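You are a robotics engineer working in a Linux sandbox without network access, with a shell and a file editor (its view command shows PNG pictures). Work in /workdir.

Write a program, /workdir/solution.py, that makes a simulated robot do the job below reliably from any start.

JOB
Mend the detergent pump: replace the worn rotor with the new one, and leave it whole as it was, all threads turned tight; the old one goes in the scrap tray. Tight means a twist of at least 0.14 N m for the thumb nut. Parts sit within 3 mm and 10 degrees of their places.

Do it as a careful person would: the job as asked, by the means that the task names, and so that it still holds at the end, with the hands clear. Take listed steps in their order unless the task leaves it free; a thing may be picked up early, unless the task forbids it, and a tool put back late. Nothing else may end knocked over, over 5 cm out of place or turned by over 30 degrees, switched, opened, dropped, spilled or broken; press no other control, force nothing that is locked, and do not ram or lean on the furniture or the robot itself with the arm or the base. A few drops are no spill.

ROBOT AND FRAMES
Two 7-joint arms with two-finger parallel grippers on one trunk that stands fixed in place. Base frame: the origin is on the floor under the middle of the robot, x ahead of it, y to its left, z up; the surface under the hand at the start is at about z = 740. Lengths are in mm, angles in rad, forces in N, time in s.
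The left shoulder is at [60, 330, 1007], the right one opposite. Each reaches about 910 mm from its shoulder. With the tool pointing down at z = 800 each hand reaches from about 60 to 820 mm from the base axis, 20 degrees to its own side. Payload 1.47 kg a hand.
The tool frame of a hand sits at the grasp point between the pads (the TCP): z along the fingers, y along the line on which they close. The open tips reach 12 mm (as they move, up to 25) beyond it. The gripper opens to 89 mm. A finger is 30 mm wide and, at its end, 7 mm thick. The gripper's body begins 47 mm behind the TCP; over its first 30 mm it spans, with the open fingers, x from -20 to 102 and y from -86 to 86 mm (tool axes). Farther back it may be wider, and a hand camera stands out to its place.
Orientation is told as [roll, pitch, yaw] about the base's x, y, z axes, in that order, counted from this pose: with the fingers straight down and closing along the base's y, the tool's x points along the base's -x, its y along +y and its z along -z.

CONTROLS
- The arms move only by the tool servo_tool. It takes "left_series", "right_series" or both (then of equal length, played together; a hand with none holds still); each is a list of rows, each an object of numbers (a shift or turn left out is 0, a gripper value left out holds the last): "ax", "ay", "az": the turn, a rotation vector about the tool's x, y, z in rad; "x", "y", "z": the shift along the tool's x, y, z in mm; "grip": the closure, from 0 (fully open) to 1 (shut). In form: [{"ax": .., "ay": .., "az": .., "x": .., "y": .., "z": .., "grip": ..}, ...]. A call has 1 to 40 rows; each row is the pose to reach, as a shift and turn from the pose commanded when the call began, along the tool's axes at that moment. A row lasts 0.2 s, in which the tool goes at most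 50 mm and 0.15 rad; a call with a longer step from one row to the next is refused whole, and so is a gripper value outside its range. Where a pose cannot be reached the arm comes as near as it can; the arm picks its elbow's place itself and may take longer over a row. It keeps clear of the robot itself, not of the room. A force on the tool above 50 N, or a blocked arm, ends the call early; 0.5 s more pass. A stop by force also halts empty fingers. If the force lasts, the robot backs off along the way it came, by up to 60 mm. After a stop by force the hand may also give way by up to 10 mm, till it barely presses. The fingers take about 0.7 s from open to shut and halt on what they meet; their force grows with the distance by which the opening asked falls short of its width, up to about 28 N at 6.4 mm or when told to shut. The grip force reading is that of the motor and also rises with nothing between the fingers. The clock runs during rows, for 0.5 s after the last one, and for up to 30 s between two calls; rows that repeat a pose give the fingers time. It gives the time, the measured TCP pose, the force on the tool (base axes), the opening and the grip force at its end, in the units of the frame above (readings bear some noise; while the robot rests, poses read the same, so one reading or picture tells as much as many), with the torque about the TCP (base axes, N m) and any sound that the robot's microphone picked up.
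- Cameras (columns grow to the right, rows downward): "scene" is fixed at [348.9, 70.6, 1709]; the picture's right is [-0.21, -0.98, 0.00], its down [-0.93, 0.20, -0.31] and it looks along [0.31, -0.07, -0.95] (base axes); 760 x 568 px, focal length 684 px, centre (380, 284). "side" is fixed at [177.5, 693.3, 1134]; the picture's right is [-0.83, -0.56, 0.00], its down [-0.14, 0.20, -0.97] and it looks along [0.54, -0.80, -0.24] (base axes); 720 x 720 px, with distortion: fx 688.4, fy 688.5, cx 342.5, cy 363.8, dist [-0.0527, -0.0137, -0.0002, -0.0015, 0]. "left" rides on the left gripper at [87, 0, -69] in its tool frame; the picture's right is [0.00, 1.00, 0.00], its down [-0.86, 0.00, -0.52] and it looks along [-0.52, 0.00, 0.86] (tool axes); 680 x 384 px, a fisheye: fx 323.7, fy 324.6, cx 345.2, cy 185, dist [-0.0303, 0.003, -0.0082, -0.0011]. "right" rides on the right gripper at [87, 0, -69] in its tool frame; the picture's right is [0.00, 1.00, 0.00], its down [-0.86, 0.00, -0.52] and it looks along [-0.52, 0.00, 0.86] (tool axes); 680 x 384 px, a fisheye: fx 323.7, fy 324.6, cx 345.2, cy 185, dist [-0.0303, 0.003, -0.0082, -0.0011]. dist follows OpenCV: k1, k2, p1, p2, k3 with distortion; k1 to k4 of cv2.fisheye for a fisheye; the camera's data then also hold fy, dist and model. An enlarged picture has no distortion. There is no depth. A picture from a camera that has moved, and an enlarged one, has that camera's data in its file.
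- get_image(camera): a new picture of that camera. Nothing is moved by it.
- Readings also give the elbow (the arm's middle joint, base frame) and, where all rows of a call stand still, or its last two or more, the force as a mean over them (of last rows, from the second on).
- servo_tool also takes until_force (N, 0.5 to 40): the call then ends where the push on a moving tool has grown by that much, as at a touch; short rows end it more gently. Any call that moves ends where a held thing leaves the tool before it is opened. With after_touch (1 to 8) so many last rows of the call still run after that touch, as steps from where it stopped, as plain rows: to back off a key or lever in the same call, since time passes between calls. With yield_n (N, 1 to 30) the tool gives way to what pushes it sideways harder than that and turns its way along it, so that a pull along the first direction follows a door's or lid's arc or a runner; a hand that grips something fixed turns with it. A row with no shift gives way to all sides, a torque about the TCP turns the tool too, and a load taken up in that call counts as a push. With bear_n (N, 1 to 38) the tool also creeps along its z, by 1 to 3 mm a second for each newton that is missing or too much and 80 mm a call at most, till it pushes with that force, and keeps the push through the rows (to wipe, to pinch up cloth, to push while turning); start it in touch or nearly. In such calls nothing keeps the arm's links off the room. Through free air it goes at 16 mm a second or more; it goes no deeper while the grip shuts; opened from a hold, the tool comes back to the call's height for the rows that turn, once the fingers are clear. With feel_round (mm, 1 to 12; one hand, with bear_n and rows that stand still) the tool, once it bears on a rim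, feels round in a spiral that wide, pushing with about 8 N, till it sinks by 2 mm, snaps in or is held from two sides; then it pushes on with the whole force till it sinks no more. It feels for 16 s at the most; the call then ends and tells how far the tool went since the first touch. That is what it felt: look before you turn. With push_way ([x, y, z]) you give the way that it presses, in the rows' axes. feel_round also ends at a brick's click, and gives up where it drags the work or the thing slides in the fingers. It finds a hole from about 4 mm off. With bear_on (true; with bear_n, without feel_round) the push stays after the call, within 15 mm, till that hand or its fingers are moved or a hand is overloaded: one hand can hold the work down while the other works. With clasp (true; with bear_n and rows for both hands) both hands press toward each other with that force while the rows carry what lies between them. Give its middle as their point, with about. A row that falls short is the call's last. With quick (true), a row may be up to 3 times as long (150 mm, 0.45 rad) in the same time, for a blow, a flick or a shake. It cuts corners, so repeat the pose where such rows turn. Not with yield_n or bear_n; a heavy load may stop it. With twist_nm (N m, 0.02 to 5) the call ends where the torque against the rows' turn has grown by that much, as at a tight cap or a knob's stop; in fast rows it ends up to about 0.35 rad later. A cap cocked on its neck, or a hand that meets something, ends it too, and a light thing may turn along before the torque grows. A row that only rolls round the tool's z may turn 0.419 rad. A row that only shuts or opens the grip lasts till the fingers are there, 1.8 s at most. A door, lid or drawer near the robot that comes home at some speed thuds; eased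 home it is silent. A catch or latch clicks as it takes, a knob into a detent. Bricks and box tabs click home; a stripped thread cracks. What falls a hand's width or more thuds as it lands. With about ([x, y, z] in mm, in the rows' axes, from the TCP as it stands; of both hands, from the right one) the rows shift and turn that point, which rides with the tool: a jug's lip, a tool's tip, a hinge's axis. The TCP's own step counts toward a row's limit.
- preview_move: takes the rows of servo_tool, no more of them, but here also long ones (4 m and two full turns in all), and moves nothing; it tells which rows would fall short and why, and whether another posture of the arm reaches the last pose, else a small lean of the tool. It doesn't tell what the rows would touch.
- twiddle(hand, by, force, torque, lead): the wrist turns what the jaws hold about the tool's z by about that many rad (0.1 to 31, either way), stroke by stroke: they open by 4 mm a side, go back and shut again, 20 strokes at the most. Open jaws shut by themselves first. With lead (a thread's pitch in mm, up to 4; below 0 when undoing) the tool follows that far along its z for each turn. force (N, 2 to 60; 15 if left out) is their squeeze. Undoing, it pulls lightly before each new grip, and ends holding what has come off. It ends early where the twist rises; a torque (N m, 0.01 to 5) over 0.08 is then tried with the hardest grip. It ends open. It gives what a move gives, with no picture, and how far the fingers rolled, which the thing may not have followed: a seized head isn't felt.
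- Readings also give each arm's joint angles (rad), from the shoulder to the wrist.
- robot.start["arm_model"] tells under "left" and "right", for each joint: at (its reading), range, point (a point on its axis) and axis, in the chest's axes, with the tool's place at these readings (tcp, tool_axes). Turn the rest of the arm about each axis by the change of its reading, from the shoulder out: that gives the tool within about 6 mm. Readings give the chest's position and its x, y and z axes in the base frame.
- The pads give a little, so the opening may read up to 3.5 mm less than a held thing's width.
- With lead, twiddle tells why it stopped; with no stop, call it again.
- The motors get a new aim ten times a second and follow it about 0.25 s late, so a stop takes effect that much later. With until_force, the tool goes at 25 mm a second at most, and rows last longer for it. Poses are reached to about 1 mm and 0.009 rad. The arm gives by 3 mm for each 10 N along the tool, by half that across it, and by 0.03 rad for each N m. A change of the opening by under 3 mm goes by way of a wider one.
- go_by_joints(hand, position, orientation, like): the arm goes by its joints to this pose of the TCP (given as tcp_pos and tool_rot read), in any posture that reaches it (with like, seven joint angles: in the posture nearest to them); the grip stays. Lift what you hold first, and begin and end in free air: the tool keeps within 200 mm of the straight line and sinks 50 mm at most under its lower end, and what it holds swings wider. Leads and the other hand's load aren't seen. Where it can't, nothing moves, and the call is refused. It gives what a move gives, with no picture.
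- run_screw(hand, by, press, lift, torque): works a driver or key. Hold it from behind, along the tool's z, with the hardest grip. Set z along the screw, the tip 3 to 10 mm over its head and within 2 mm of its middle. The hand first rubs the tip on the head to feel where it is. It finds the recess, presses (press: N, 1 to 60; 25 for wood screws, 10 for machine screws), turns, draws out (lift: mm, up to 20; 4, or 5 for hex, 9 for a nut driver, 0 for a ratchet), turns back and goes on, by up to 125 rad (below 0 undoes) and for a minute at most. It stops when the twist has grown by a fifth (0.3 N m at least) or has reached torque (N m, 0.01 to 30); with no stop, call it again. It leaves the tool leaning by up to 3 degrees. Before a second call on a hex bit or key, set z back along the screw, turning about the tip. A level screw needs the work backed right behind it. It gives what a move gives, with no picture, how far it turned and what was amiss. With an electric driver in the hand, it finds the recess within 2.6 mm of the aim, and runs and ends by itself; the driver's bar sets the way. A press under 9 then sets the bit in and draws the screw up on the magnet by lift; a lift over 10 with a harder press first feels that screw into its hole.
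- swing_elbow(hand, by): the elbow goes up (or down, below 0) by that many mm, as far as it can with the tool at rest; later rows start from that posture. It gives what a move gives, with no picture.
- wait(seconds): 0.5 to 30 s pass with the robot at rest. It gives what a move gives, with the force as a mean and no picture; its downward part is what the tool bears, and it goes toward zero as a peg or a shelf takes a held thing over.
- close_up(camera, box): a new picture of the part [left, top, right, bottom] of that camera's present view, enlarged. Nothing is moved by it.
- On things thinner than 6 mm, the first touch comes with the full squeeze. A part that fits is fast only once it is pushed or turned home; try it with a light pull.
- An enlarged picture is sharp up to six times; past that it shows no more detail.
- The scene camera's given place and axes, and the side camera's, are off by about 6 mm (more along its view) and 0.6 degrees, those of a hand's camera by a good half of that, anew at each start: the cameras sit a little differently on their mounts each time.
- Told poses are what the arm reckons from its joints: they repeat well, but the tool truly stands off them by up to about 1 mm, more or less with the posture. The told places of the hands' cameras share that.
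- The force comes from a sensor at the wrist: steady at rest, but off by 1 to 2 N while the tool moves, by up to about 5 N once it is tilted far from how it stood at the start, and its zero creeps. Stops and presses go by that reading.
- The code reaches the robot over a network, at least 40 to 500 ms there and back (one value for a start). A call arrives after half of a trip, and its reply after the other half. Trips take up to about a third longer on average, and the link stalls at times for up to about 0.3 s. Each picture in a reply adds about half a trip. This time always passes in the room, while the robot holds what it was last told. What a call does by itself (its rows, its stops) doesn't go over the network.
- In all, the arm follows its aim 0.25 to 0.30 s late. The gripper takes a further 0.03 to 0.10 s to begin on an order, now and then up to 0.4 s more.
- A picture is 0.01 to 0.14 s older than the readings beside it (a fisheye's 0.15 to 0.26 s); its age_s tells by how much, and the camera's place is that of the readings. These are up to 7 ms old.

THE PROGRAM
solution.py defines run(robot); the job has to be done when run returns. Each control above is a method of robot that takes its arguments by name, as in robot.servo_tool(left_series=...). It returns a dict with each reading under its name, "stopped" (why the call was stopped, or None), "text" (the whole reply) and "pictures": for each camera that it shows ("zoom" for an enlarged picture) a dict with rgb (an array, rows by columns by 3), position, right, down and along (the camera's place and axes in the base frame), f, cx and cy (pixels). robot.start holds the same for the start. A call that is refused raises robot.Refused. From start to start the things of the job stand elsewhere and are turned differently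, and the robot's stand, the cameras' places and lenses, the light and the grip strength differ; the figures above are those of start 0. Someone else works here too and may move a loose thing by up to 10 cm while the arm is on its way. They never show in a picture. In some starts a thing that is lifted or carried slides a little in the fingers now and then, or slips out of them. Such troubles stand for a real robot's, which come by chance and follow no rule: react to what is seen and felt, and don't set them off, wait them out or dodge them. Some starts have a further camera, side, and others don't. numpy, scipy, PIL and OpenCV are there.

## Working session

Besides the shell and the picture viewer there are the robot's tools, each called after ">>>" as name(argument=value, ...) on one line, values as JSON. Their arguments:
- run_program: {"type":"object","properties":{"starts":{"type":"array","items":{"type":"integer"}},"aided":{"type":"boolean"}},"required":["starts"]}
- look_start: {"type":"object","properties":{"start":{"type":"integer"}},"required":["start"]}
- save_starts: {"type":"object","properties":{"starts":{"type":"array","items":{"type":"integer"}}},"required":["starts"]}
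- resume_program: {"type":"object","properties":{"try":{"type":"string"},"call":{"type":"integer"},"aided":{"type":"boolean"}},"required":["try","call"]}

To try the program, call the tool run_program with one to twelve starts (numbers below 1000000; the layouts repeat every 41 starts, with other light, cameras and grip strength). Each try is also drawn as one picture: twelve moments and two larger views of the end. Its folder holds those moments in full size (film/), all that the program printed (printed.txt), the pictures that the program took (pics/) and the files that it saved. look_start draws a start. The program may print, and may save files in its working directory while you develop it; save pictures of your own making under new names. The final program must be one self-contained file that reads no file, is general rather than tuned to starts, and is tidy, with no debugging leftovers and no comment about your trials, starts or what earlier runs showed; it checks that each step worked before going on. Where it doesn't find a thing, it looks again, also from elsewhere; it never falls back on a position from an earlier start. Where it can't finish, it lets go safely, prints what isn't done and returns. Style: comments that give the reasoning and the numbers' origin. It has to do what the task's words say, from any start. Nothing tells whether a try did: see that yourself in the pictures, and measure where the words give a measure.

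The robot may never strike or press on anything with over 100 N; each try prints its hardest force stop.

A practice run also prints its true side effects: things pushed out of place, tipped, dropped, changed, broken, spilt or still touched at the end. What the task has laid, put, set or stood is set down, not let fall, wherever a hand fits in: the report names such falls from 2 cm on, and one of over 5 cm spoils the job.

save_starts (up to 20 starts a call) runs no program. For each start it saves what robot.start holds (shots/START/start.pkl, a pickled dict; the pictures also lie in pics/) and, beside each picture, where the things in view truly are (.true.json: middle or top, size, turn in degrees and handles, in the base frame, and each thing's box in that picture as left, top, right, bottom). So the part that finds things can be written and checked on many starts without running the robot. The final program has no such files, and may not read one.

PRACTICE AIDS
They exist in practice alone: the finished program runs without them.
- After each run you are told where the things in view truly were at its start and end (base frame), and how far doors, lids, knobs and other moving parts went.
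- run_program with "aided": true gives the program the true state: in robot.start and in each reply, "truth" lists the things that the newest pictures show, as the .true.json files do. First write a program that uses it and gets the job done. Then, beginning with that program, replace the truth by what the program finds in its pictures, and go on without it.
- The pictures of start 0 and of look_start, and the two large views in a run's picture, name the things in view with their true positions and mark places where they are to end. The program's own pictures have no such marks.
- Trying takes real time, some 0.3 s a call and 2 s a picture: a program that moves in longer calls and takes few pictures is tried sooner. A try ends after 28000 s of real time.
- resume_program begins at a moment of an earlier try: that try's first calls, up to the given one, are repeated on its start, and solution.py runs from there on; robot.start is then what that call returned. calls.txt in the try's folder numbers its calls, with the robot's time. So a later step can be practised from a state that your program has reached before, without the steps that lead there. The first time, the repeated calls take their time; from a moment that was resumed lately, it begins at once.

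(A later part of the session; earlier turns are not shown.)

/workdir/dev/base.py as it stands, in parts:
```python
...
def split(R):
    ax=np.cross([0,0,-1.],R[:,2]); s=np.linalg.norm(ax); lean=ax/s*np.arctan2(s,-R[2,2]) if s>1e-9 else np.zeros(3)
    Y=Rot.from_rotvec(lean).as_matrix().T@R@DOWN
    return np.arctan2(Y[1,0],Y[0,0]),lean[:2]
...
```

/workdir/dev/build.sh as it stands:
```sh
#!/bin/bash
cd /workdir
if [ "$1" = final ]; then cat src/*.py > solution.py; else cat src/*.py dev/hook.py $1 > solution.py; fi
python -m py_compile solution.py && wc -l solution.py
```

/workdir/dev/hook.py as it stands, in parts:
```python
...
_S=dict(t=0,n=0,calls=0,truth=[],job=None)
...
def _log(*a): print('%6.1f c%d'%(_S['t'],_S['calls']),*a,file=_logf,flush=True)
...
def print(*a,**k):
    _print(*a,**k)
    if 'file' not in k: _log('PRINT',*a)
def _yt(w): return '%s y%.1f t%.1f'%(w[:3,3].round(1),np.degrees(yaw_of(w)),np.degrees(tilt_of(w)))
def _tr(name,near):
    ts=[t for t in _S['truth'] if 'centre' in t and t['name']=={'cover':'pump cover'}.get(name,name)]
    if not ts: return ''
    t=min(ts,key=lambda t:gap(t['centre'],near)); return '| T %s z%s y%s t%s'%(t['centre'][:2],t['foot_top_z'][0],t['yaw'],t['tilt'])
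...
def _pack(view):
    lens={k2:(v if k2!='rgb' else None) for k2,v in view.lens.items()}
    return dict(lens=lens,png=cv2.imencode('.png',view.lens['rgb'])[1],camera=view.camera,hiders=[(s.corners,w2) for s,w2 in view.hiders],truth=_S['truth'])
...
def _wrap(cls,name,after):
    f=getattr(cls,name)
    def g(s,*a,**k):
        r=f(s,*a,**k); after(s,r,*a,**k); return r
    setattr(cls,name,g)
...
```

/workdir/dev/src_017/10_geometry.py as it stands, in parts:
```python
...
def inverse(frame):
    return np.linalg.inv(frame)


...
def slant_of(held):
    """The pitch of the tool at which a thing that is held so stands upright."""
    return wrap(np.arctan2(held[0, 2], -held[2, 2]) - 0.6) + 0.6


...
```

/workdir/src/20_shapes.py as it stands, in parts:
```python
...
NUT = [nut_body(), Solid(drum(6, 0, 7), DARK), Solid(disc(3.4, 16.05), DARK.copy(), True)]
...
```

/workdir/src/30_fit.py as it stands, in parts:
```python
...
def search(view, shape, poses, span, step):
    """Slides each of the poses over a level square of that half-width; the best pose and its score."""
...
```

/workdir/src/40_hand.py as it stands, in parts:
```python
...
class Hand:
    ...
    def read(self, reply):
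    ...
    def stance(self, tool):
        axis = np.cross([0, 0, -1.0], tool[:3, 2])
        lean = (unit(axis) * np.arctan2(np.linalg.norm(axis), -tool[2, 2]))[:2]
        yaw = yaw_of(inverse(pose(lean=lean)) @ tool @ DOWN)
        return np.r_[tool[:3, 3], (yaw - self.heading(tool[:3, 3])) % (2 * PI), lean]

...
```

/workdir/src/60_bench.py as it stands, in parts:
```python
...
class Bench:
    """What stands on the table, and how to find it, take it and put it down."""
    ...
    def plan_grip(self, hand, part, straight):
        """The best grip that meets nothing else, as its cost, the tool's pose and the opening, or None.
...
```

```bash
cd /workdir && cat >> dev/hook.py <<'E'
_around=Bench.around
def _a(s,*a,**k):
    r=_around(s,*a,**k)
    if _sys._getframe(1).f_code.co_name=='examine':
        _S['n']+=1; _pk.dump(dict(views=[_pack(v) for v in r],args=a[1:],level=s.level,pump=s.pump),open('e%03d.pkl'%_S['n'],'wb'))
    return r
Bench.around=_a
_wrap(Bench,'examine',lambda s,r,p,pl:_log('EXAM e%03d'%_S['n'],p.name,pl,r is not None and _yt(r),r is not None and _tr(p.name,r[:3,3])))
_plan=Bench.pick
def _pk2(s,h,p,st):
    pl=s.plan_grip(h,p,st)
    _log('PICK',h.side,p.name,'straight' if st else 'any','fallen' if p.fallen else '',_yt(p.where),pl and (h.stance(pl[1]),pl[2],'slant %.2f'%slant_of(inverse(pl[1])@p.where)))
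    return _plan(s,h,p,st)
Bench.pick=_pk2
E
cat > dev/rep.py <<'E'
import sys,glob,re
for d in sorted(glob.glob('/workdir/runs/%s_*'%sys.argv[1]),key=lambda d:int(d.split('start')[1])):
    try: L=open(d+'/log.txt').read().split('\n')
    except Exception: print(d,'no log'); continue
    print('==',d.split('/')[-1],open(d+'/printed.txt').read().strip().split('\n')[-2:])
    for l in L:
        if re.search('MISHAP|DROP|EXAM|any fallen|Error',l) or ('PICK' in l and ' any ' in l): print('  ',re.sub(r"\[\('.*",'',l)[:int(sys.argv[2]) if len(sys.argv)>2 else 170])
    qs={}
    for l in L:
        m=re.search(r'fit v\d+ (\S+) q(\S+)',l)
        if m and m[1] in('spot','check_seat','circle','recognise'): qs.setdefault(m[1],[]).append(float(m[2]))
    print('    minq',{k:sorted(v)[:2] for k,v in qs.items()},'snug',[l.split()[-1].split('/')[0] for l in L if 'SNUG True' in l],'nut',[l.split('NUT ')[1][:5] for l in L if ' NUT ' in l])
E
dev/build.sh
```

```text
1690 solution.py
```

>>> run_program(starts=[16,17,18,19,49,50,51,52,53,54,55,56], aided=true)

```text
start 16: the program ran to its end; ended at 508 s after 271 calls; force stops 0; side effects: none; picture: runs/019_start16/film.png
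truly, at the start (base frame, mm): new rotor middle [666.0, -43.0, 753.0], turned -102.0 degrees; pump cover middle [620.0, 160.0, 809.0], turned -90.0 degrees; thumb nut middle [620.0, 208.0, 810.0], turned -90.0 degrees; thumb nut middle [620.0, 112.0, 810.0], turned -90.0 degrees; worn rotor middle [620.0, 160.0, 799.0], turned -90.0 degrees; scrap tray top [518.0, -18.0, 744.0], turned -44.0 degrees; scrap tray middle [518.0, -18.0, 754.0], turned -44.0 degrees
truly, at the end (base frame, mm): new rotor middle [620.0, 160.0, 799.0], turned -90.0 degrees; pump cover middle [620.0, 160.0, 809.0], turned -90.0 degrees; thumb nut middle [620.0, 208.0, 810.0], turned -175.0 degrees; thumb nut middle [620.0, 112.0, 810.0], turned -175.0 degrees; worn rotor middle [517.0, -20.0, 756.0], turned -129.0 degrees; scrap tray top [518.0, -18.0, 744.0], turned -44.0 degrees
The pump is mended.
t 507.8 views 34

start 17: the program ran to its end; ended at 1263 s after 533 calls; force stops 0; side effects: none; picture: runs/019_start17/film.png
truly, at the start (base frame, mm): new rotor middle [570.0, 352.0, 753.0], turned -44.0 degrees; pump cover middle [570.0, 210.0, 809.0], turned -90.0 degrees; thumb nut middle [570.0, 258.0, 810.0], turned -90.0 degrees; thumb nut middle [570.0, 162.0, 810.0], turned -90.0 degrees; worn rotor middle [570.0, 210.0, 799.0], turned -90.0 degrees; scrap tray top [681.0, 3.0, 744.0], turned -53.0 degrees; scrap tray middle [681.0, 3.0, 754.0], turned -53.0 degrees; leaflet middle [790.0, 376.0, 873.0], turned -94.0 degrees
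truly, at the end (base frame, mm): new rotor middle [570.0, 210.0, 799.0], turned -90.0 degrees; pump cover middle [570.0, 209.0, 809.0], turned -90.0 degrees; thumb nut middle [570.0, 258.0, 810.0], turned 160.0 degrees; thumb nut middle [570.0, 162.0, 810.0], turned 13.0 degrees; worn rotor middle [680.0, 3.0, 756.0], turned -118.0 degrees; scrap tray top [681.0, 3.0, 744.0], turned -53.0 degrees
the thumb nut slipped out of the fingers; trying again
the thumb nut was not found; trying again
the left arm was stopped: the arm fell short; trying again
the left arm was stopped: the arm fell short; trying again
The pump is mended.
t 1263.0 views 62

start 18: the program ran to its end; ended at 539 s after 272 calls; force stops 0; side effects: none; picture: runs/019_start18/film.png
truly, at the start (base frame, mm): new rotor middle [472.0, 192.0, 753.0], turned -70.0 degrees; pump cover middle [570.0, 160.0, 809.0], turned -90.0 degrees; thumb nut middle [570.0, 208.0, 810.0], turned -90.0 degrees; thumb nut middle [570.0, 112.0, 810.0], turned -90.0 degrees; worn rotor middle [570.0, 160.0, 799.0], turned -90.0 degrees; scrap tray top [582.0, -159.0, 744.0], turned -136.0 degrees; scrap tray middle [582.0, -159.0, 754.0], turned -136.0 degrees
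truly, at the end (base frame, mm): new rotor middle [570.0, 160.0, 799.0], turned -90.0 degrees; pump cover middle [571.0, 160.0, 809.0], turned -90.0 degrees; thumb nut middle [570.0, 208.0, 810.0], turned 159.0 degrees; thumb nut middle [570.0, 112.0, 810.0], turned 173.0 degrees; worn rotor middle [572.0, -152.0, 756.0], turned -134.0 degrees; scrap tray top [582.0, -159.0, 744.0], turned -136.0 degrees
The pump is mended.
t 538.7 views 34

start 19: the program ran to its end; ended at 584 s after 293 calls; force stops 0; side effects: none; picture: runs/019_start19/film.png
truly, at the start (base frame, mm): new rotor middle [700.0, -177.0, 753.0], turned -26.0 degrees; pump cover middle [620.0, 160.0, 809.0], turned -90.0 degrees; thumb nut middle [620.0, 208.0, 810.0], turned -90.0 degrees; thumb nut middle [620.0, 112.0, 810.0], turned -90.0 degrees; worn rotor middle [620.0, 160.0, 799.0], turned -90.0 degrees; scrap tray top [725.0, -42.0, 744.0], turned -94.0 degrees
truly, at the end (base frame, mm): new rotor middle [620.0, 160.0, 799.0], turned 90.0 degrees; pump cover middle [620.0, 160.0, 809.0], turned -90.0 degrees; thumb nut middle [620.0, 208.0, 810.0], turned -177.0 degrees; thumb nut middle [620.0, 112.0, 810.0], turned -179.0 degrees; worn rotor middle [725.0, -43.0, 756.0], turned 150.0 degrees; scrap tray top [725.0, -42.0, 744.0], turned -94.0 degrees
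The pump is mended.
t 584.1 views 41

start 49: the program ran to its end; ended at 536 s after 272 calls; force stops 0; side effects: none; picture: runs/019_start49/film.png
truly, at the start (base frame, mm): new rotor middle [600.0, 312.0, 753.0], turned 112.0 degrees; pump cover middle [570.0, 160.0, 809.0], turned -90.0 degrees; thumb nut middle [570.0, 208.0, 810.0], turned -90.0 degrees; thumb nut middle [570.0, 112.0, 810.0], turned -90.0 degrees; worn rotor middle [570.0, 160.0, 799.0], turned -90.0 degrees; scrap tray top [575.0, -118.0, 744.0], turned -89.0 degrees; scrap tray middle [575.0, -118.0, 754.0], turned -89.0 degrees; leaflet middle [785.0, 148.0, 873.0], turned -81.0 degrees
truly, at the end (base frame, mm): new rotor middle [570.0, 160.0, 799.0], turned 90.0 degrees; pump cover middle [570.0, 161.0, 809.0], turned -90.0 degrees; thumb nut middle [570.0, 208.0, 810.0], turned 158.0 degrees; thumb nut middle [570.0, 112.0, 810.0], turned 167.0 degrees; worn rotor middle [574.0, -118.0, 756.0], turned -131.0 degrees; scrap tray top [575.0, -118.0, 744.0], turned -89.0 degrees
The pump is mended.
t 536.1 views 34

start 50: the program ran to its end; ended at 621 s after 294 calls; force stops 0; side effects: none; picture: runs/019_start50/film.png
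truly, at the start (base frame, mm): new rotor middle [545.0, 32.0, 753.0], turned -113.0 degrees; pump cover middle [620.0, 210.0, 809.0], turned -90.0 degrees; thumb nut middle [620.0, 258.0, 810.0], turned -90.0 degrees; thumb nut middle [620.0, 162.0, 810.0], turned -90.0 degrees; worn rotor middle [620.0, 210.0, 799.0], turned -90.0 degrees; scrap tray top [763.0, -12.0, 744.0], turned -139.0 degrees
truly, at the end (base frame, mm): new rotor middle [620.0, 210.0, 799.0], turned -90.0 degrees; pump cover middle [620.0, 210.0, 809.0], turned -90.0 degrees; thumb nut middle [620.0, 258.0, 810.0], turned -175.0 degrees; thumb nut middle [620.0, 162.0, 810.0], turned 150.0 degrees; worn rotor middle [764.0, -13.0, 756.0], turned 154.0 degrees; scrap tray top [763.0, -12.0, 744.0], turned -139.0 degrees
the cover is not where it was; trying again
The pump is mended.
t 620.6 views 39

start 51: the program ran to its end; ended at 615 s after 276 calls; force stops 0; side effects: none; picture: runs/019_start51/film.png
truly, at the start (base frame, mm): new rotor middle [481.0, -71.0, 753.0], turned -6.0 degrees; pump cover middle [570.0, 160.0, 809.0], turned -90.0 degrees; thumb nut middle [570.0, 208.0, 810.0], turned -90.0 degrees; thumb nut middle [570.0, 112.0, 810.0], turned -90.0 degrees; worn rotor middle [570.0, 160.0, 799.0], turned -90.0 degrees; scrap tray top [614.0, -33.0, 744.0], turned -85.0 degrees; scrap tray middle [614.0, -33.0, 754.0], turned -85.0 degrees
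truly, at the end (base frame, mm): new rotor middle [570.0, 160.0, 799.0], turned 90.0 degrees; pump cover middle [570.0, 159.0, 809.0], turned -90.0 degrees; thumb nut middle [570.0, 208.0, 810.0], turned 134.0 degrees; thumb nut middle [570.0, 112.0, 810.0], turned -155.0 degrees; worn rotor middle [614.0, -34.0, 756.0], turned -125.0 degrees; scrap tray top [614.0, -33.0, 744.0], turned -85.0 degrees
The pump is mended.
t 614.9 views 34

start 52: the program ran to its end; ended at 578 s after 284 calls; force stops 0; side effects: none; picture: runs/019_start52/film.png
truly, at the start (base frame, mm): new rotor middle [685.0, 80.0, 753.0], turned -19.0 degrees; pump cover middle [670.0, 210.0, 809.0], turned -90.0 degrees; thumb nut middle [670.0, 258.0, 810.0], turned -90.0 degrees; thumb nut middle [670.0, 162.0, 810.0], turned -90.0 degrees; worn rotor middle [670.0, 210.0, 799.0], turned -90.0 degrees; scrap tray top [667.0, -48.0, 744.0], turned 14.0 degrees; scrap tray middle [667.0, -48.0, 754.0], turned 14.0 degrees; leaflet middle [900.0, 289.0, 873.0], turned -87.0 degrees
truly, at the end (base frame, mm): new rotor middle [670.0, 210.0, 799.0], turned -90.0 degrees; pump cover middle [670.0, 209.0, 809.0], turned -90.0 degrees; thumb nut middle [670.0, 258.0, 810.0], turned -164.0 degrees; thumb nut middle [670.0, 162.0, 810.0], turned 178.0 degrees; worn rotor middle [658.0, -42.0, 756.0], turned -122.0 degrees; scrap tray top [667.0, -48.0, 744.0], turned 14.0 degrees
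the cover is not where it was; trying again
The pump is mended.
t 577.9 views 36

start 53: the program ran to its end; ended at 516 s after 280 calls; force stops 0; side effects: none; picture: runs/019_start53/film.png
truly, at the start (base frame, mm): new rotor middle [696.0, 316.0, 753.0], turned 73.0 degrees; pump cover middle [570.0, 260.0, 809.0], turned -90.0 degrees; thumb nut middle [570.0, 308.0, 810.0], turned -90.0 degrees; thumb nut middle [570.0, 212.0, 810.0], turned -90.0 degrees; worn rotor middle [570.0, 260.0, 799.0], turned -90.0 degrees; scrap tray top [607.0, 8.0, 744.0], turned 23.0 degrees; scrap tray middle [607.0, 8.0, 754.0], turned 23.0 degrees
truly, at the end (base frame, mm): new rotor middle [570.0, 260.0, 799.0], turned 90.0 degrees; pump cover middle [570.0, 261.0, 809.0], turned -90.0 degrees; thumb nut middle [570.0, 308.0, 810.0], turned 153.0 degrees; thumb nut middle [570.0, 212.0, 810.0], turned -139.0 degrees; worn rotor middle [606.0, 7.0, 756.0], turned -121.0 degrees; scrap tray top [607.0, 8.0, 744.0], turned 23.0 degrees
The pump is mended.
t 516.3 views 34

start 54: the program ran to its end; ended at 603 s after 283 calls; force stops 0; side effects: none; picture: runs/019_start54/film.png
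truly, at the start (base frame, mm): new rotor middle [495.0, 135.0, 753.0], turned -27.0 degrees; pump cover middle [620.0, 210.0, 809.0], turned -90.0 degrees; thumb nut middle [620.0, 258.0, 810.0], turned -90.0 degrees; thumb nut middle [620.0, 162.0, 810.0], turned -90.0 degrees; worn rotor middle [620.0, 210.0, 799.0], turned -90.0 degrees; scrap tray top [559.0, 2.0, 744.0], turned -53.0 degrees; scrap tray middle [559.0, 2.0, 754.0], turned -53.0 degrees
truly, at the end (base frame, mm): new rotor middle [620.0, 210.0, 799.0], turned -90.0 degrees; pump cover middle [621.0, 210.0, 809.0], turned -90.0 degrees; thumb nut middle [620.0, 258.0, 810.0], turned -170.0 degrees; thumb nut middle [620.0, 162.0, 810.0], turned -176.0 degrees; worn rotor middle [558.0, 1.0, 756.0], turned -124.0 degrees; scrap tray top [559.0, 2.0, 744.0], turned -53.0 degrees
The pump is mended.
t 602.5 views 34

start 55: the program ran to its end; ended at 593 s after 307 calls; force stops 0; side effects: none; picture: runs/019_start55/film.png
truly, at the start (base frame, mm): new rotor middle [557.0, -117.0, 753.0], turned -15.0 degrees; pump cover middle [620.0, 60.0, 809.0], turned -90.0 degrees; thumb nut middle [620.0, 108.0, 810.0], turned -90.0 degrees; thumb nut middle [620.0, 12.0, 810.0], turned -90.0 degrees; worn rotor middle [620.0, 60.0, 799.0], turned -90.0 degrees; scrap tray top [682.0, -187.0, 744.0], turned 95.0 degrees; scrap tray middle [682.0, -187.0, 754.0], turned 95.0 degrees
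truly, at the end (base frame, mm): new rotor middle [620.0, 60.0, 799.0], turned 90.0 degrees; pump cover middle [620.0, 61.0, 809.0], turned -90.0 degrees; thumb nut middle [620.0, 108.0, 810.0], turned 160.0 degrees; thumb nut middle [620.0, 12.0, 810.0], turned -107.0 degrees; worn rotor middle [674.0, -181.0, 756.0], turned -39.0 degrees; scrap tray top [682.0, -187.0, 744.0], turned 95.0 degrees
the thumb nut slipped out of the fingers; trying again
The pump is mended.
t 593.4 views 36

start 56: the program ran to its end; ended at 640 s after 302 calls; force stops 0; side effects: none; picture: runs/019_start56/film.png
truly, at the start (base frame, mm): new rotor middle [744.0, -174.0, 753.0], turned -10.0 degrees; pump cover middle [670.0, 110.0, 809.0], turned -90.0 degrees; thumb nut middle [670.0, 158.0, 810.0], turned -90.0 degrees; thumb nut middle [670.0, 62.0, 810.0], turned -90.0 degrees; worn rotor middle [670.0, 110.0, 799.0], turned -90.0 degrees; scrap tray top [789.0, 31.0, 744.0], turned 80.0 degrees
truly, at the end (base frame, mm): new rotor middle [670.0, 110.0, 799.0], turned -90.0 degrees; pump cover middle [670.0, 109.0, 809.0], turned -90.0 degrees; thumb nut middle [670.0, 158.0, 810.0], turned -151.0 degrees; thumb nut middle [670.0, 62.0, 810.0], turned -162.0 degrees; worn rotor middle [790.0, 31.0, 756.0], turned 156.0 degrees; scrap tray top [789.0, 31.0, 744.0], turned 80.0 degrees
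The pump is mended.
t 640.1 views 41
```

```bash
cd /workdir && ls && python dev/rep.py 019 | cut -c1-220
```

```text
__pycache__
dev
out
pics
runs
shots
solution.py
src
start0
== 019_start16 ['The pump is mended.', 't 507.8 views 34']
    minq {'circle': [0.8, 0.84], 'recognise': [0.98, 1.0], 'spot': [0.87, 0.87], 'check_seat': [0.77, 0.98]} snug ['0.32', '0.34'] nut ['62.26', '62.37', '68.11', '61.26', '67.80', '62.75']
== 019_start17 ['The pump is mended.', 't 1263.0 views 62']
    259.7 c103 MISHAP the thumb nut slipped out of the fingers 
    297.4 c123 EXAM e011 thumb nut [459.14 209.98 739.7 ] False False
    343.8 c147 EXAM e014 thumb nut [546.52 210.68 739.7 ] False False
    408.7 c173 EXAM e017 thumb nut [724.21  31.26 739.7 ] False False
    455.6 c197 EXAM e020 thumb nut [722.34 -51.08 739.7 ] False False
    490.2 c215 EXAM e022 thumb nut [660.  191.  739.7] False False
    547.2 c237 EXAM e024 thumb nut [590.98 148.6  739.7 ] False False
    607.1 c261 EXAM e027 thumb nut [604.24 244.86 739.7 ] False False
    665.1 c285 EXAM e030 thumb nut [661.97 259.53 739.7 ] False False
    745.2 c317 EXAM e032 thumb nut [587.01 304.91 739.7 ] False False
    773.1 c322 MISHAP the thumb nut was not found 
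    809.0 c342 EXAM e034 thumb nut [459.23 210.07 739.7 ] [462.2 203.9 751.2] y32.2 t90.7 | T [458.0, 211.0] z736.0 y-150.0 t90
    809.0 c342 PICK left thumb nut any fallen [462.2 203.9 751.2] y32.2 t90.7 (array([450.58, 222.21, 769.3 ,   5.55,  -0.25,  -0.16]), 45.2, 'slant 1.28')
    844.1 c354 MISHAP the left arm was stopped: the arm fell short 
    845.6 c355 MISHAP the left arm was stopped: the arm fell short 
    minq {'circle': [0.85, 0.86], 'recognise': [0.9, 0.97], 'spot': [0.65, 0.71], 'check_seat': [0.71, 0.96]} snug ['0.21', '0.32'] nut ['63.04', '61.39', '68.51', '61.55', '67.76', '62.58']
== 019_start18 ['The pump is mended.', 't 538.7 views 34']
    minq {'circle': [0.76, 0.76], 'recognise': [0.81, 0.96], 'spot': [0.77, 0.82], 'check_seat': [0.73, 0.99]} snug ['0.25', '0.29'] nut ['61.38', '61.80', '67.65', '61.59', '67.84', '61.44']
== 019_start19 ['The pump is mended.', 't 584.1 views 41']
    286.0 c137 PICK right new rotor any  [ 699.4 -181.7  739.5] y154.0 t0.0 (array([ 699.43, -181.68,  778.6 ,    5.6 ,    0.  ,    0.  ]), 40, 'slant -0.00')
    minq {'circle': [0.84, 0.84], 'recognise': [0.91, 0.96], 'spot': [0.87, 0.96], 'check_seat': [0.76, 0.98]} snug ['0.30', '0.37'] nut ['62.24', '62.00', '68.22', '61.61', '68.18', '62.13']
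== 019_start49 ['The pump is mended.', 't 536.1 views 34']
    minq {'circle': [0.83, 0.83], 'recognise': [0.92, 0.98], 'spot': [0.9, 0.94], 'check_seat': [0.74, 0.99]} snug ['0.37', '0.26'] nut ['62.27', '62.37', '68.17', '61.76', '68.24', '61.76']
== 019_start50 ['The pump is mended.', 't 620.6 views 39']
    336.7 c158 MISHAP the cover is not where it was 
    minq {'circle': [0.85, 0.87], 'recognise': [0.93, 0.99], 'spot': [0.51, 0.78], 'check_seat': [0.76, 0.94]} snug ['0.39', '0.29'] nut ['62.29', '61.16', '67.91', '61.78', '67.66', '62.61']
== 019_start51 ['The pump is mended.', 't 614.9 views 34']
    minq {'circle': [0.82, 0.84], 'recognise': [0.73, 0.96], 'spot': [0.86, 0.95], 'check_seat': [0.73, 0.99]} snug ['0.50', '0.35'] nut ['62.49', '61.69', '67.49', '61.14', '67.80', '61.76']
== 019_start52 ['The pump is mended.', 't 577.9 views 36']
    312.5 c151 MISHAP the cover is not where it was 
    minq {'circle': [0.84, 0.84], 'recognise': [0.89, 0.96], 'spot': [0.03, 0.79], 'check_seat': [0.84, 0.96]} snug ['0.22', '0.38'] nut ['62.23', '62.43', '67.78', '62.46', '67.89', '61.47']
== 019_start53 ['The pump is mended.', 't 516.3 views 34']
    minq {'circle': [0.81, 0.85], 'recognise': [0.99, 1.0], 'spot': [0.77, 0.83], 'check_seat': [0.74, 0.99]} snug ['0.41', '0.30'] nut ['63.11', '62.37', '69.07', '62.27', '68.71', '62.16']
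== 019_start54 ['The pump is mended.', 't 602.5 views 34']
    minq {'circle': [0.77, 0.84], 'recognise': [0.94, 0.96], 'spot': [0.64, 0.69], 'check_seat': [0.81, 0.99]} snug ['0.29', '0.36'] nut ['62.02', '61.65', '67.99', '61.67', '67.70', '61.61']
== 019_start55 ['The pump is mended.', 't 593.4 views 36']
    214.5 c99 MISHAP the thumb nut slipped out of the fingers 
    243.9 c120 EXAM e011 thumb nut [461.53 -36.24 739.1 ] [455.8 -43.6 744.7] y148.2 t53.2 | T [461.0, -39.0] z733.0 y-96.0 t54
    243.9 c120 PICK left thumb nut any fallen [455.8 -43.6 744.7] y148.2 t53.2 (array([467.76, -29.75, 769.45,   1.58,  -0.45,   0.39]), 45.2, 'slant -0.33')
    minq {'circle': [0.81, 0.81], 'recognise': [0.93, 1.0], 'spot': [0.79, 0.79], 'check_seat': [0.73, 0.98]} snug ['0.29', '0.25'] nut ['61.86', '61.99', '68.62', '61.82', '68.51', '62.43']
== 019_start56 ['The pump is mended.', 't 640.1 views 41']
    299.2 c136 PICK right new rotor any  [ 745.8 -179.7  739.9] y170.0 t0.0 (array([ 745.83, -179.66,  779.  ,    2.75,   -0.  ,   -0.  ]), 40, 'slant 0.00')
    minq {'circle': [0.76, 0.81], 'recognise': [0.85, 0.85], 'spot': [0.69, 0.91], 'check_seat': [0.74, 0.94]} snug ['0.25', '0.28'] nut ['62.11', '62.23', '68.02', '61.66', '67.74', '62.06']
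```

```bash
cd /workdir && cat src/00_head.py src/10_geometry.py src/20_shapes.py src/30_fit.py src/35_colour.py
```

```text
"""Mend the detergent pump."""
from functools import lru_cache

import cv2
import numpy as np
from scipy import ndimage
from scipy.optimize import least_squares
from scipy.spatial import ConvexHull
from scipy.spatial.transform import Rotation

PI = np.pi


# ---------------------------------------------------------------- poses and pictures

def pose(xyz=(0, 0, 0), yaw=0.0, lean=(0, 0)):
    """A 4 x 4 pose: turned by yaw about z, then leant by a level rotation vector."""
    result = np.eye(4)
    result[:3, :3] = (Rotation.from_rotvec([*lean, 0]) * Rotation.from_rotvec([0, 0, yaw])).as_matrix()
    result[:3, 3] = xyz
    return result


def nudge(six):
    """The pose of a shift and a rotation vector."""
    result = pose(six[:3])
    result[:3, :3] = Rotation.from_rotvec(six[3:6]).as_matrix()
    return result


def pitched(angle):
    """A turn about the tool's y, the line on which the fingers close; above 0 the camera rises."""
    return nudge([0, 0, 0, 0, angle, 0])


def above(frame, by):
    return pose([0, 0, by]) @ frame


def inverse(frame):
    return np.linalg.inv(frame)


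def carry(frame, points):
    return np.asarray(points, float) @ frame[:3, :3].T + frame[:3, 3]


def wrap(angle, period=2 * PI):
    return (angle + period / 2) % period - period / 2


def yaw_of(frame):
    return np.arctan2(frame[1, 0], frame[0, 0])


def tilt_of(frame):
    return np.arccos(np.clip(frame[2, 2], -1, 1))


def slant_of(held):
    """The pitch of the tool at which a thing that is held so stands upright."""
    return wrap(np.arctan2(held[0, 2], -held[2, 2]) - 0.6) + 0.6


def gap(a, b):
    """The level distance between two points."""
    return float(np.hypot(a[0] - b[0], a[1] - b[1]))


def unit(vectors):
    return vectors / np.maximum(np.linalg.norm(vectors, axis=-1, keepdims=True), 1e-9)


def sample(image, pixels):
    """Bilinear values at an array of pixel places; NaN outside the picture."""
    at = (pixels - 0.5).astype(np.float32).reshape(len(pixels), -1, 2)
    values = cv2.remap(image, at, None, cv2.INTER_LINEAR, borderValue=(np.nan,) * 3)
    return values.reshape(pixels.shape[:-1] + image.shape[2:])


def told_camera(picture):
    camera = pose(picture["position"])
    axes = np.array([picture["right"], picture["down"], picture["along"]], float).T
    camera[:3, :3] = Rotation.from_matrix(axes).as_matrix()
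    return camera


def project(lens, camera, points):
    """Where points show in a picture. Enlarged pictures and the scene camera have no distortion."""
    seen = carry(inverse(camera), points)
    across, depth = seen[..., :2], seen[..., 2:]
    if lens.get("model") == "fisheye":
        radius = np.maximum(np.linalg.norm(across, axis=-1, keepdims=True), 1e-9)
        angle = np.arctan2(radius, depth)
        bent = angle * np.polyval([*lens["dist"][::-1], 1], angle ** 2)
        flat = across / radius * np.where(angle < 1.3, bent, 100)
    else:
        flat = across / np.maximum(depth, 1e-3)
    return flat * [lens["f"], lens.get("fy", lens["f"])] + [lens["cx"], lens["cy"]]


def enlarge(robot, name, lens, camera, point, half):
    """An enlarged picture of about half millimetres each way round a point."""
    size = np.array(lens["rgb"].shape[1::-1])
    reach = min(lens["f"] * half / np.linalg.norm(point - camera[:3, 3]), size[1] / 2)
    middle = np.clip(project(lens, camera, point), reach, size - reach)
    box = [int(v) for v in np.r_[middle - reach, middle + reach]]
    return robot.close_up(camera=name, box=box)["pictures"]["zoom"]


class View:
    """A picture with the pose of its camera, and the solids that are known to stand in it."""

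    def __init__(self, picture, camera, hiders=()):
        self.lens, self.camera, self.hiders = picture, camera, hiders
        # In logarithms a colour step is the same in light and shade and under any colour cast.
        # The 12 grey levels keep the grain of black things from growing into edges.
        self.log = np.log(cv2.GaussianBlur(picture["rgb"].astype(np.float32), (0, 0), 0.8) + 12)

    def pixels(self, points):
        return project(self.lens, self.camera, points)

    def scale(self, point):
        """Pixels to the millimetre at that point."""
        return self.lens["f"] / np.linalg.norm(point - self.camera[:3, 3])


# ---------------------------------------------------------------- shapes

# A tint weighs the logarithms of red, green and blue so that the thing's usual edge counts about 1.
DARK = np.array([-1.0, -1.0, -1.0]) / 0.9
GREEN = np.array([-0.6, 1.0, -0.4]) / 0.25 + 0.2 * DARK      # in shade little of its colour is left
RED = np.array([1.0, -0.6, -0.4]) / 0.3
WARM = np.array([1.0, 0.0, -1.0]) / 0.2
OCHRE = np.array([0.0, 1.0, -1.0]) / 0.2        # shows on the red tray as well as on the table
CLEAR = np.array([-1.3, -0.3, 0.9]) / 0.09      # the cover makes the table a little darker and bluer


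class Solid:
    """A convex body. Without a tint it has no edges of its own and only stands in the way.

    Windows hide nothing; those that share one tint show only where they overlap, as the two ends
    of a hole do. With either, an edge counts whichever side of it has more of the tint.
    """

    def __init__(self, corners, tint=None, window=False, either=False):
        self.corners, self.tint, self.window, self.either = np.array(corners, float), tint, window, either
        self.planes = np.unique(ConvexHull(self.corners).equations.round(5), axis=0)

    def entry(self, starts, ways, margin=0.0):
        """How far along their ways some rays enter the body, grown by margin; inf where they miss."""
        normals, offsets = self.planes[:, :3], self.planes[:, 3] - margin
        rate = ways @ normals.T
        rate = np.where(abs(rate) < 1e-9, 1e-9, rate)
        crossing = -(starts @ normals.T + offsets) / rate
        enters = np.where(rate < 0, crossing, 0).max(-1)
        leaves = np.where(rate > 0, crossing, np.inf).min(-1)
        return np.where(enters < leaves, enters, np.inf)


def lathe(profile, x=0.0, y=0.0):
    """The corners of a round body with these (radius, height) pairs."""
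    turn = np.arange(32) * PI / 16
    return np.vstack([np.c_[x + r * np.cos(turn), y + r * np.sin(turn), np.full(32, z)] for r, z in profile])


def drum(radius, bottom, top, x=0.0, bevel=0.0):
    ends = [(radius - bevel, bottom), (radius - bevel, top)]
    return lathe(ends + ([(radius, bottom + bevel), (radius, top - bevel)] if bevel else []), x)


def disc(radius, height, x=0.0):
    return drum(radius, height, height + 0.02, x)


def block(xs, ys, zs, round_by=0.0):
    """The corners of a box, its edges rounded by that radius."""
    signs = np.stack(np.meshgrid(*[[-1, 1]] * 3), -1).reshape(-1, 1, 3)
    ways = unit(np.stack(np.meshgrid(*[[0.0, 1.0]] * 3), -1).reshape(-1, 3)[1:])
    limits = np.array([xs, ys, zs], float)
    corners = limits.mean(1) + signs * (np.ptp(limits, axis=1) / 2 - round_by + round_by * ways)
    return np.unique(corners.reshape(-1, 3), axis=0)


def slab(half_x, half_y, height):
    return Solid(block((-half_x, half_x), (-half_y, half_y), (0, height)))


def lattice(solids, spacing):
    """Points that fill the boxes round these solids."""
    points = []
    for solid in solids:
        limits = zip(solid.corners.min(0), solid.corners.max(0))
        marks = [np.linspace(low, high, int((high - low) / spacing) + 2) for low, high in limits]
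        points.append(np.stack(np.meshgrid(*marks), -1).reshape(-1, 3))
    return np.vstack(points)


def filling(solid):
    """Some points through a solid, most of them near its faces."""
    middle = solid.corners.mean(0)
    picks = np.linspace(0, len(solid.corners) - 1, 24).astype(int)
    return middle + (solid.corners[picks] - middle) * np.resize([0.92, 0.92, 0.5], (24, 1))


# The sizes below were measured in enlarged pictures. Each thing's origin is under its middle.
# The pump's x runs through its studs, and these heights count from the table.
STUDS = (-48.0, 48.0)
STUD_TOP, SHAFT_TOP = 76.0, 60.0
ROTOR_SEAT, COVER_SEAT, NUT_SEAT = 46.0, 58.0, 62.0
NUT_FREE = 68.4          # where a nut rests on its stud before the thread takes it
KNOB_TOP = 80.0
PITCH = 1.0              # M6
TRAY_INSIDE, TRAY_FLOOR = (57.0, 47.0), 4.0


def nut_body(x=0.0, z=0.0):
    return Solid(lathe([(10.9, z + 5.9), (11.4, z + 6.9), (11.4, z + 15), (10.9, z + 16)], x), DARK)


def rotor_shape(tint):
    """The hub and the cross arm, with a grey pin and a roller at each end."""
    shape = [Solid(drum(7.9, 0, 25.2, bevel=0.5), tint),
             Solid(block((-20.9, 20.9), (-4.9, 4.9), (9.5, 12.3), 1.0), tint)]
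    for x in (-16.5, 16.5):
        shape += [Solid(drum(1.8, 12.3, 12.7, x), -tint), Solid(drum(7, 0.5, 9.5, x))]
    return shape


def cover_shape(either):
    """The clear plate, its knob and its two holes."""
    shape = [Solid(block((-60.2, 60.2), (-36.1, 36.1), (0.1, 3.8), 0.3), CLEAR.copy(), True, either),
             Solid(lathe([(15.1, 4), (15.1, 19.8), (14.5, 20.8)]), CLEAR.copy(), True, either)]
    for x in STUDS:
        hole = -CLEAR
        shape += [Solid(disc(3.85, z, x), hole, True, either) for z in (0, 4)]
    return shape


# Points along the cover's four sides, and the way out from each.
COVER_OUTWARD = np.repeat([[1, 0, 0], [-1, 0, 0], [0, 1, 0], [0, -1, 0]], 10, axis=0)
COVER_RIM = (COVER_OUTWARD + COVER_OUTWARD[:, [1, 0, 2]] * np.tile(np.linspace(-0.85, 0.85, 10), 4)[:, None]) * [60, 36, 0] + [0, 0, 2]
NUT = [nut_body(), Solid(drum(6, 0, 7), DARK), Solid(disc(3.4, 16.05), DARK.copy(), True)]
# The cream tube shows through the housing's rim. The body's glossy sides give no steady edge.
TUBE = [Solid(disc(28.1, 58), WARM, True), Solid(disc(28.2, 56.4), WARM, True)]
PUMP = TUBE + [nut_body(x, NUT_SEAT) for x in STUDS]
HOSES = np.array([[x, y, 52] for x in (-15, 15) for y in (48, 53, 58)], float)
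# Body, feet, hoses, housing, posts and studs.
PUMP_BULK = [slab(62, 42, 46), slab(84, 12, 10), Solid(block((-20, 20), (0, 65), (0, 56))), Solid(drum(36, 0, COVER_SEAT))] + [
    Solid(drum(radius, 0, top, x)) for x in STUDS for radius, top in ((8, COVER_SEAT), (3, STUD_TOP))]
TRAY = [Solid(np.vstack([lathe([(9, 1), (10.1, 26.5)], x, y) for x in (-50.2, 50.2) for y in (-40.2, 40.2)]), RED)]
TRAY_BULK = [slab(60, 50, TRAY_FLOOR)] + [
    Solid(block(xs, ys, (0, 28))) for side in (-1, 1)
    for xs, ys in ((sorted([57 * side, 60 * side]), (-50, 50)), ((-60, 60), sorted([47 * side, 50 * side])))]
# The leaflet is an A3 sheet that leans back along its x; its origin is at its lower edge.
SHEET = np.array([[x, y, z] for y in (-210, 210) for x, z in ((0, 0), (134, 265))], float)
LEAFLET = [Solid(np.vstack([SHEET, SHEET + [1, 0, 0]]), DARK * 4, either=True)]
LEAFLET_BULK = [Solid(np.vstack([SHEET, [[195, -210, 0], [195, 210, 0]]]))]


def finger_reach(opening):
    """How far the tips reach beyond the TCP; measured by touching the table at these openings."""
    return float(np.interp(opening, [0, 16, 22, 40, 62, 88.8], [24.7, 25.6, 25.3, 24.4, 21.3, 12.5]))


def fingers(opening):
    """The fingers in the tool's frame: on each side a thin tip, a thicker shank and the links."""
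    tip, half = finger_reach(opening), opening / 2 - 0.3
    pieces = [(15, 7.5, tip, tip - 17), (15, 13, tip - 17, tip - 60), (18, 45, tip - 42, tip - 75)]
    return [Solid(block((-wide, wide), sorted([side * half, side * (half + thick)]), (back, front)), DARK)
            for side in (-1, 1) for wide, thick, front, back in pieces]


# The gripper's body as the task gives it, the camera that stands out of it, and the wrist.
PALM = [Solid(block((-20, 45), (-86, 86), (-77, -47))), Solid(block((45, 112), (-30, 30), (-95, -47))),
        Solid(block((-45, 45), (-45, 45), (-290, -120)))]


@lru_cache
def hand_points(opening):
    """Points that stand for the hand's bulk, closest together at the tips."""
    return np.vstack([lattice(fingers(opening)[0::3], 8), lattice(fingers(opening) + PALM[:2], 22), lattice(PALM[2:], 50)])


# ---------------------------------------------------------------- fitting shapes to pictures

def outline(shape, eye, hiders, spacing):
    """The edges of a shape seen from eye, all in the shape's own frame.

    Gives points on the edges, points a little farther along them (the solid lies to the left),
    their tints, and whether either sign counts. hiders are (solid, pose) pairs in the way.
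    """
    found = []
    for solid in shape:
        if solid.tint is None:
            continue
        rays = solid.corners - eye
        ahead = unit(rays.mean(0))
        side = unit(np.cross(ahead, [0.3, 0.9, 0.1]))
        flat = rays @ np.array([side, np.cross(ahead, side)]).T / (rays @ ahead)[:, None]
        rim = solid.corners[ConvexHull(flat).vertices]
        rim = np.vstack([rim, rim[:1]])
        run = np.r_[0, np.cumsum(np.linalg.norm(np.diff(rim, axis=0), axis=1))]
        marks = np.arange(0.3, run[-1] - 0.3, np.clip(spacing, spacing * run[-1] / 200, run[-1] / 12))
        here, onward = (np.stack([np.interp(marks + on, run, rim[:, i]) for i in range(3)], 1) for on in (0, 0.2))
        keep = np.ones(len(here), bool)
        for other in shape:
            alike = other.tint is solid.tint
            if other is solid or (other.window and not alike):
                continue
            entry = other.entry(eye, here - eye)
            # Against its own colour an edge doesn't show, be the other solid before or behind it.
            keep &= np.isfinite(entry) == other.window if alike else entry > 0.999
        for other, where in hiders:
            back = inverse(where)
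            entry = other.entry(carry(back, eye), (here - eye) @ back[:3, :3].T)
            # The black fingers spoil an edge from behind as well.
            keep &= np.isinf(entry) if other.tint is DARK else entry > 1
        count = keep.sum()
        found.append((here[keep], onward[keep], np.tile(solid.tint, (count, 1)), np.full(count, solid.either)))
    return [np.concatenate(column) for column in zip(*found)]


class Edges:
    """A shape's expected edges in one view."""

    def __init__(self, view, shape, where, spacing=1.0):
        back = inverse(where)
        hiders = [(solid, back @ place) for solid, place in view.hiders]
        self.view = view
        points, onward, tints, either = outline(shape, carry(back, view.camera[:3, 3]), hiders, spacing)
        pixels = view.pixels(carry(where, points))
        inside = ((pixels > 3) & (pixels < np.array(view.log.shape[1::-1]) - 3)).all(1)
        along = unit(view.pixels(carry(where, onward)) - pixels)[inside]
        self.points, self.pixels, self.tints, self.either = (a[inside] for a in (points, pixels, tints, either))
        self.outward = np.stack([along[:, 1], -along[:, 0]], 1)
        self.scale = view.scale(where[:3, 3])

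    def contrast(self, pixels, half):
        """How much more of its tint lies just inside each point than just outside; 1 is a full edge."""
        step = (half * self.outward).reshape(len(pixels), *[1] * (pixels.ndim - 2), 2)
        change = sample(self.view.log, pixels - step) - sample(self.view.log, pixels + step)
        contrast = np.nan_to_num(np.einsum("n...c,nc->n...", change, self.tints))
        contrast[self.either] = abs(contrast[self.either])
        return contrast

    def match(self, reach):
        """Seeks each point's edge within reach (mm) along its normal; gives weights, 0 where none is clear."""
        steps = np.arange(-np.ceil(reach * self.scale) - 2, np.ceil(reach * self.scale) + 2.1, 0.5)
        line = self.pixels[:, None] + steps[:, None] * self.outward[:, None]
        contrast = self.contrast(line, 1.5)
        peak = np.zeros_like(contrast, bool)
        peak[:, 1:-1] = (contrast[:, 1:-1] >= contrast[:, :-2]) & (contrast[:, 1:-1] > contrast[:, 2:])
        nearness = np.exp(-(steps / steps[-1]) ** 2)
        best = np.argmax(np.where(peak, np.minimum(contrast, 1 + 0.2 * contrast) * nearness, 0), 1)
        rows = np.arange(len(best))
        self.clear = peak[rows, best] & (contrast[rows, best] > 0.25)
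        best = np.clip(best, 1, len(steps) - 2)
        before, top, after = (contrast[rows, best + i] for i in (-1, 0, 1))
        offset = steps[best] + 0.25 * (after - before) / np.maximum(2 * top - before - after, 1e-6)
        self.found = self.pixels + offset[:, None] * self.outward
        return np.sqrt(np.clip(top, 0, 1)) * self.clear

    def misfit(self, where):
        """How far (mm) outside the shape's edges the found ones lie."""
        pixels = self.view.pixels(carry(where, self.points))
        return np.where(self.clear, ((self.found - pixels) * self.outward).sum(1) / self.scale, 0)


def search(view, shape, poses, span, step):
    """Slides each of the poses over a level square of that half-width; the best pose and its score."""
    marks = np.arange(-span, span + step / 2, step)
    shifts = np.stack(np.meshgrid(marks, marks, [0]), -1).reshape(-1, 3)
    best, best_score = poses[0], 0.0
    for where in poses:
        edges = Edges(view, shape, where, spacing=2.0)
        if len(edges.points) < 10:
            continue
        pixels = view.pixels(carry(where, edges.points)[:, None] + shifts)
        scores = np.clip(edges.contrast(pixels, max(1.5, 0.7 * step * edges.scale)), -0.5, 1).mean(0)
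        if scores.max() > best_score:
            best, best_score = pose(shifts[scores.argmax()]) @ where, scores.max()
    return best, best_score


def fit(views, shape, guess, spread, reach=1.5, pivot=None):
    """Fits a shape to the edges in some views; its pose, and the share of its outline that met an edge.

    spread tells how far it may be from the guess: three shifts and three turns, in the axes of
    pivot (a pose), or else in its own.
    """
    pivot = guess if pivot is None else pivot
    from_pivot = inverse(pivot) @ guess
    # A seventh unknown swells the outline evenly: blur does that, and it must not pass for nearness.
    spread = np.r_[spread, 0.1]

    def placed(unknowns):
        return pivot @ nudge(unknowns * spread) @ from_pivot

    def misfit(unknowns):
        where = placed(unknowns)
        return np.concatenate([edges.misfit(where) for edges in seen]) - unknowns[6] * spread[6]

    def residuals(unknowns):
        # Cauchy's loss, so that a point that took a shadow or a glint for its edge pulls little.
        off = misfit(unknowns) * weights
        return np.r_[np.sign(off) * width * np.sqrt(np.log1p((off / width) ** 2)) / 0.25, unknowns]

    unknowns = np.zeros(7)
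    for share in (1, 0.6, 0.35, 0.25):
        seen = [Edges(view, shape, placed(unknowns)) for view in views]
        seen = [edges for edges in seen if len(edges.points) >= 10]
        if len(seen) <= len(views) // 2:
            return guess, 0.0
        weights = np.concatenate([edges.match(max(reach * share, 0.4)) for edges in seen])
        width = max(0.4 * reach * share, 0.12, 0.5 / seen[0].scale)
        unknowns = least_squares(residuals, unknowns + 1e-3, method="lm", max_nfev=100).x
    met = (weights > 0) & (abs(misfit(unknowns)) < max(0.3, 1 / seen[0].scale))
    return placed(unknowns), float(met.mean())


# ---------------------------------------------------------------- colour maps

MAP = np.stack(np.meshgrid(np.arange(200, 1100, 2.0), np.arange(-700, 700, 2.0), [0], indexing="ij"), -1)[:, :, 0]


class Colours:
    """The colours in a wide view, told against that of the table at that level."""

    def __init__(self, view, level):
        self.view, self.level = view, level
        # Most of what lies 350 to 850 mm ahead of the robot is bare table.
        table = np.nanmedian(sample(view.log, view.pixels(MAP[75:325, 100:600] + [0, 0, level])), axis=(0, 1))
        red, green, blue = np.moveaxis(view.log - table, -1, 0)
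        light, warmth = (red + green + blue) / 3, red - blue
        leaf, ruby = green - 0.6 * red - 0.4 * blue, red - 0.6 * green - 0.4 * blue
        # Each limit is about half of what the thing shows; the floor's tiles stay under 0.55 red.
        masks = {
            "red": ruby > 0.6,
            "green": leaf > 0.22,
            "blue": (warmth < -0.18) & (leaf < 0.2) & (light < -0.15),
            "brown": (warmth > 0.3) & (green - blue > 0.17),
            "black": (light < -0.65) & (abs(warmth) < 0.25) & (leaf < 0.15),
            "bare": (abs(light) < 0.5) & (abs(warmth) < 0.15) & (abs(leaf) < 0.1),
        }
        self.masks = {colour: mask.astype(np.float32) for colour, mask in masks.items()}
        self.veil = np.exp(table) * [0.70, 0.78, 0.84]
        self.rgb = np.exp(view.log)

    def shows(self, colour, points):
        return sample(self.masks[colour], self.view.pixels(points)) > 0.5

    def blobs(self, colour, height, least, most=np.inf, bridge=2):
        """The patches of a colour, laid on the map at that height, with an area (mm2) between these limits."""
        mask = ndimage.binary_opening(self.shows(colour, MAP + [0, 0, self.level + height]))
        labels, count = ndimage.label(ndimage.binary_dilation(mask, iterations=bridge))
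        areas = 4 * np.bincount(labels[mask], minlength=count + 1)
        return [MAP[mask & (labels == i)] for i in np.flatnonzero((areas > least) & (areas < most))]

    def veiled(self, inner, outer):
        """How well (0 to 1) each inner point looks like its outer one seen through the cover.

        The cover draws every colour 28 % of the way toward a bluish grey. Hue counts double, as
        shadows hardly change it.
        """
        inner, outer = (sample(self.rgb, self.view.pixels(points)) for points in (inner, outer))
        due = 0.28 * (self.veil - outer)
        off, due = (((change @ [[1 / 3, 2], [1 / 3, 0], [1 / 3, -2]]) ** 2).sum(-1) for change in (inner - outer - due, due))
        return np.nan_to_num(np.clip(1 - off / np.maximum(due, 100), 0, 1) * np.minimum(due / 100, 1))


def turned(place, period, step):
    """Poses at one place, in steps of yaw over a shape's period."""
    return [pose(place, yaw) for yaw in np.arange(0, max(period, step), step)]
```

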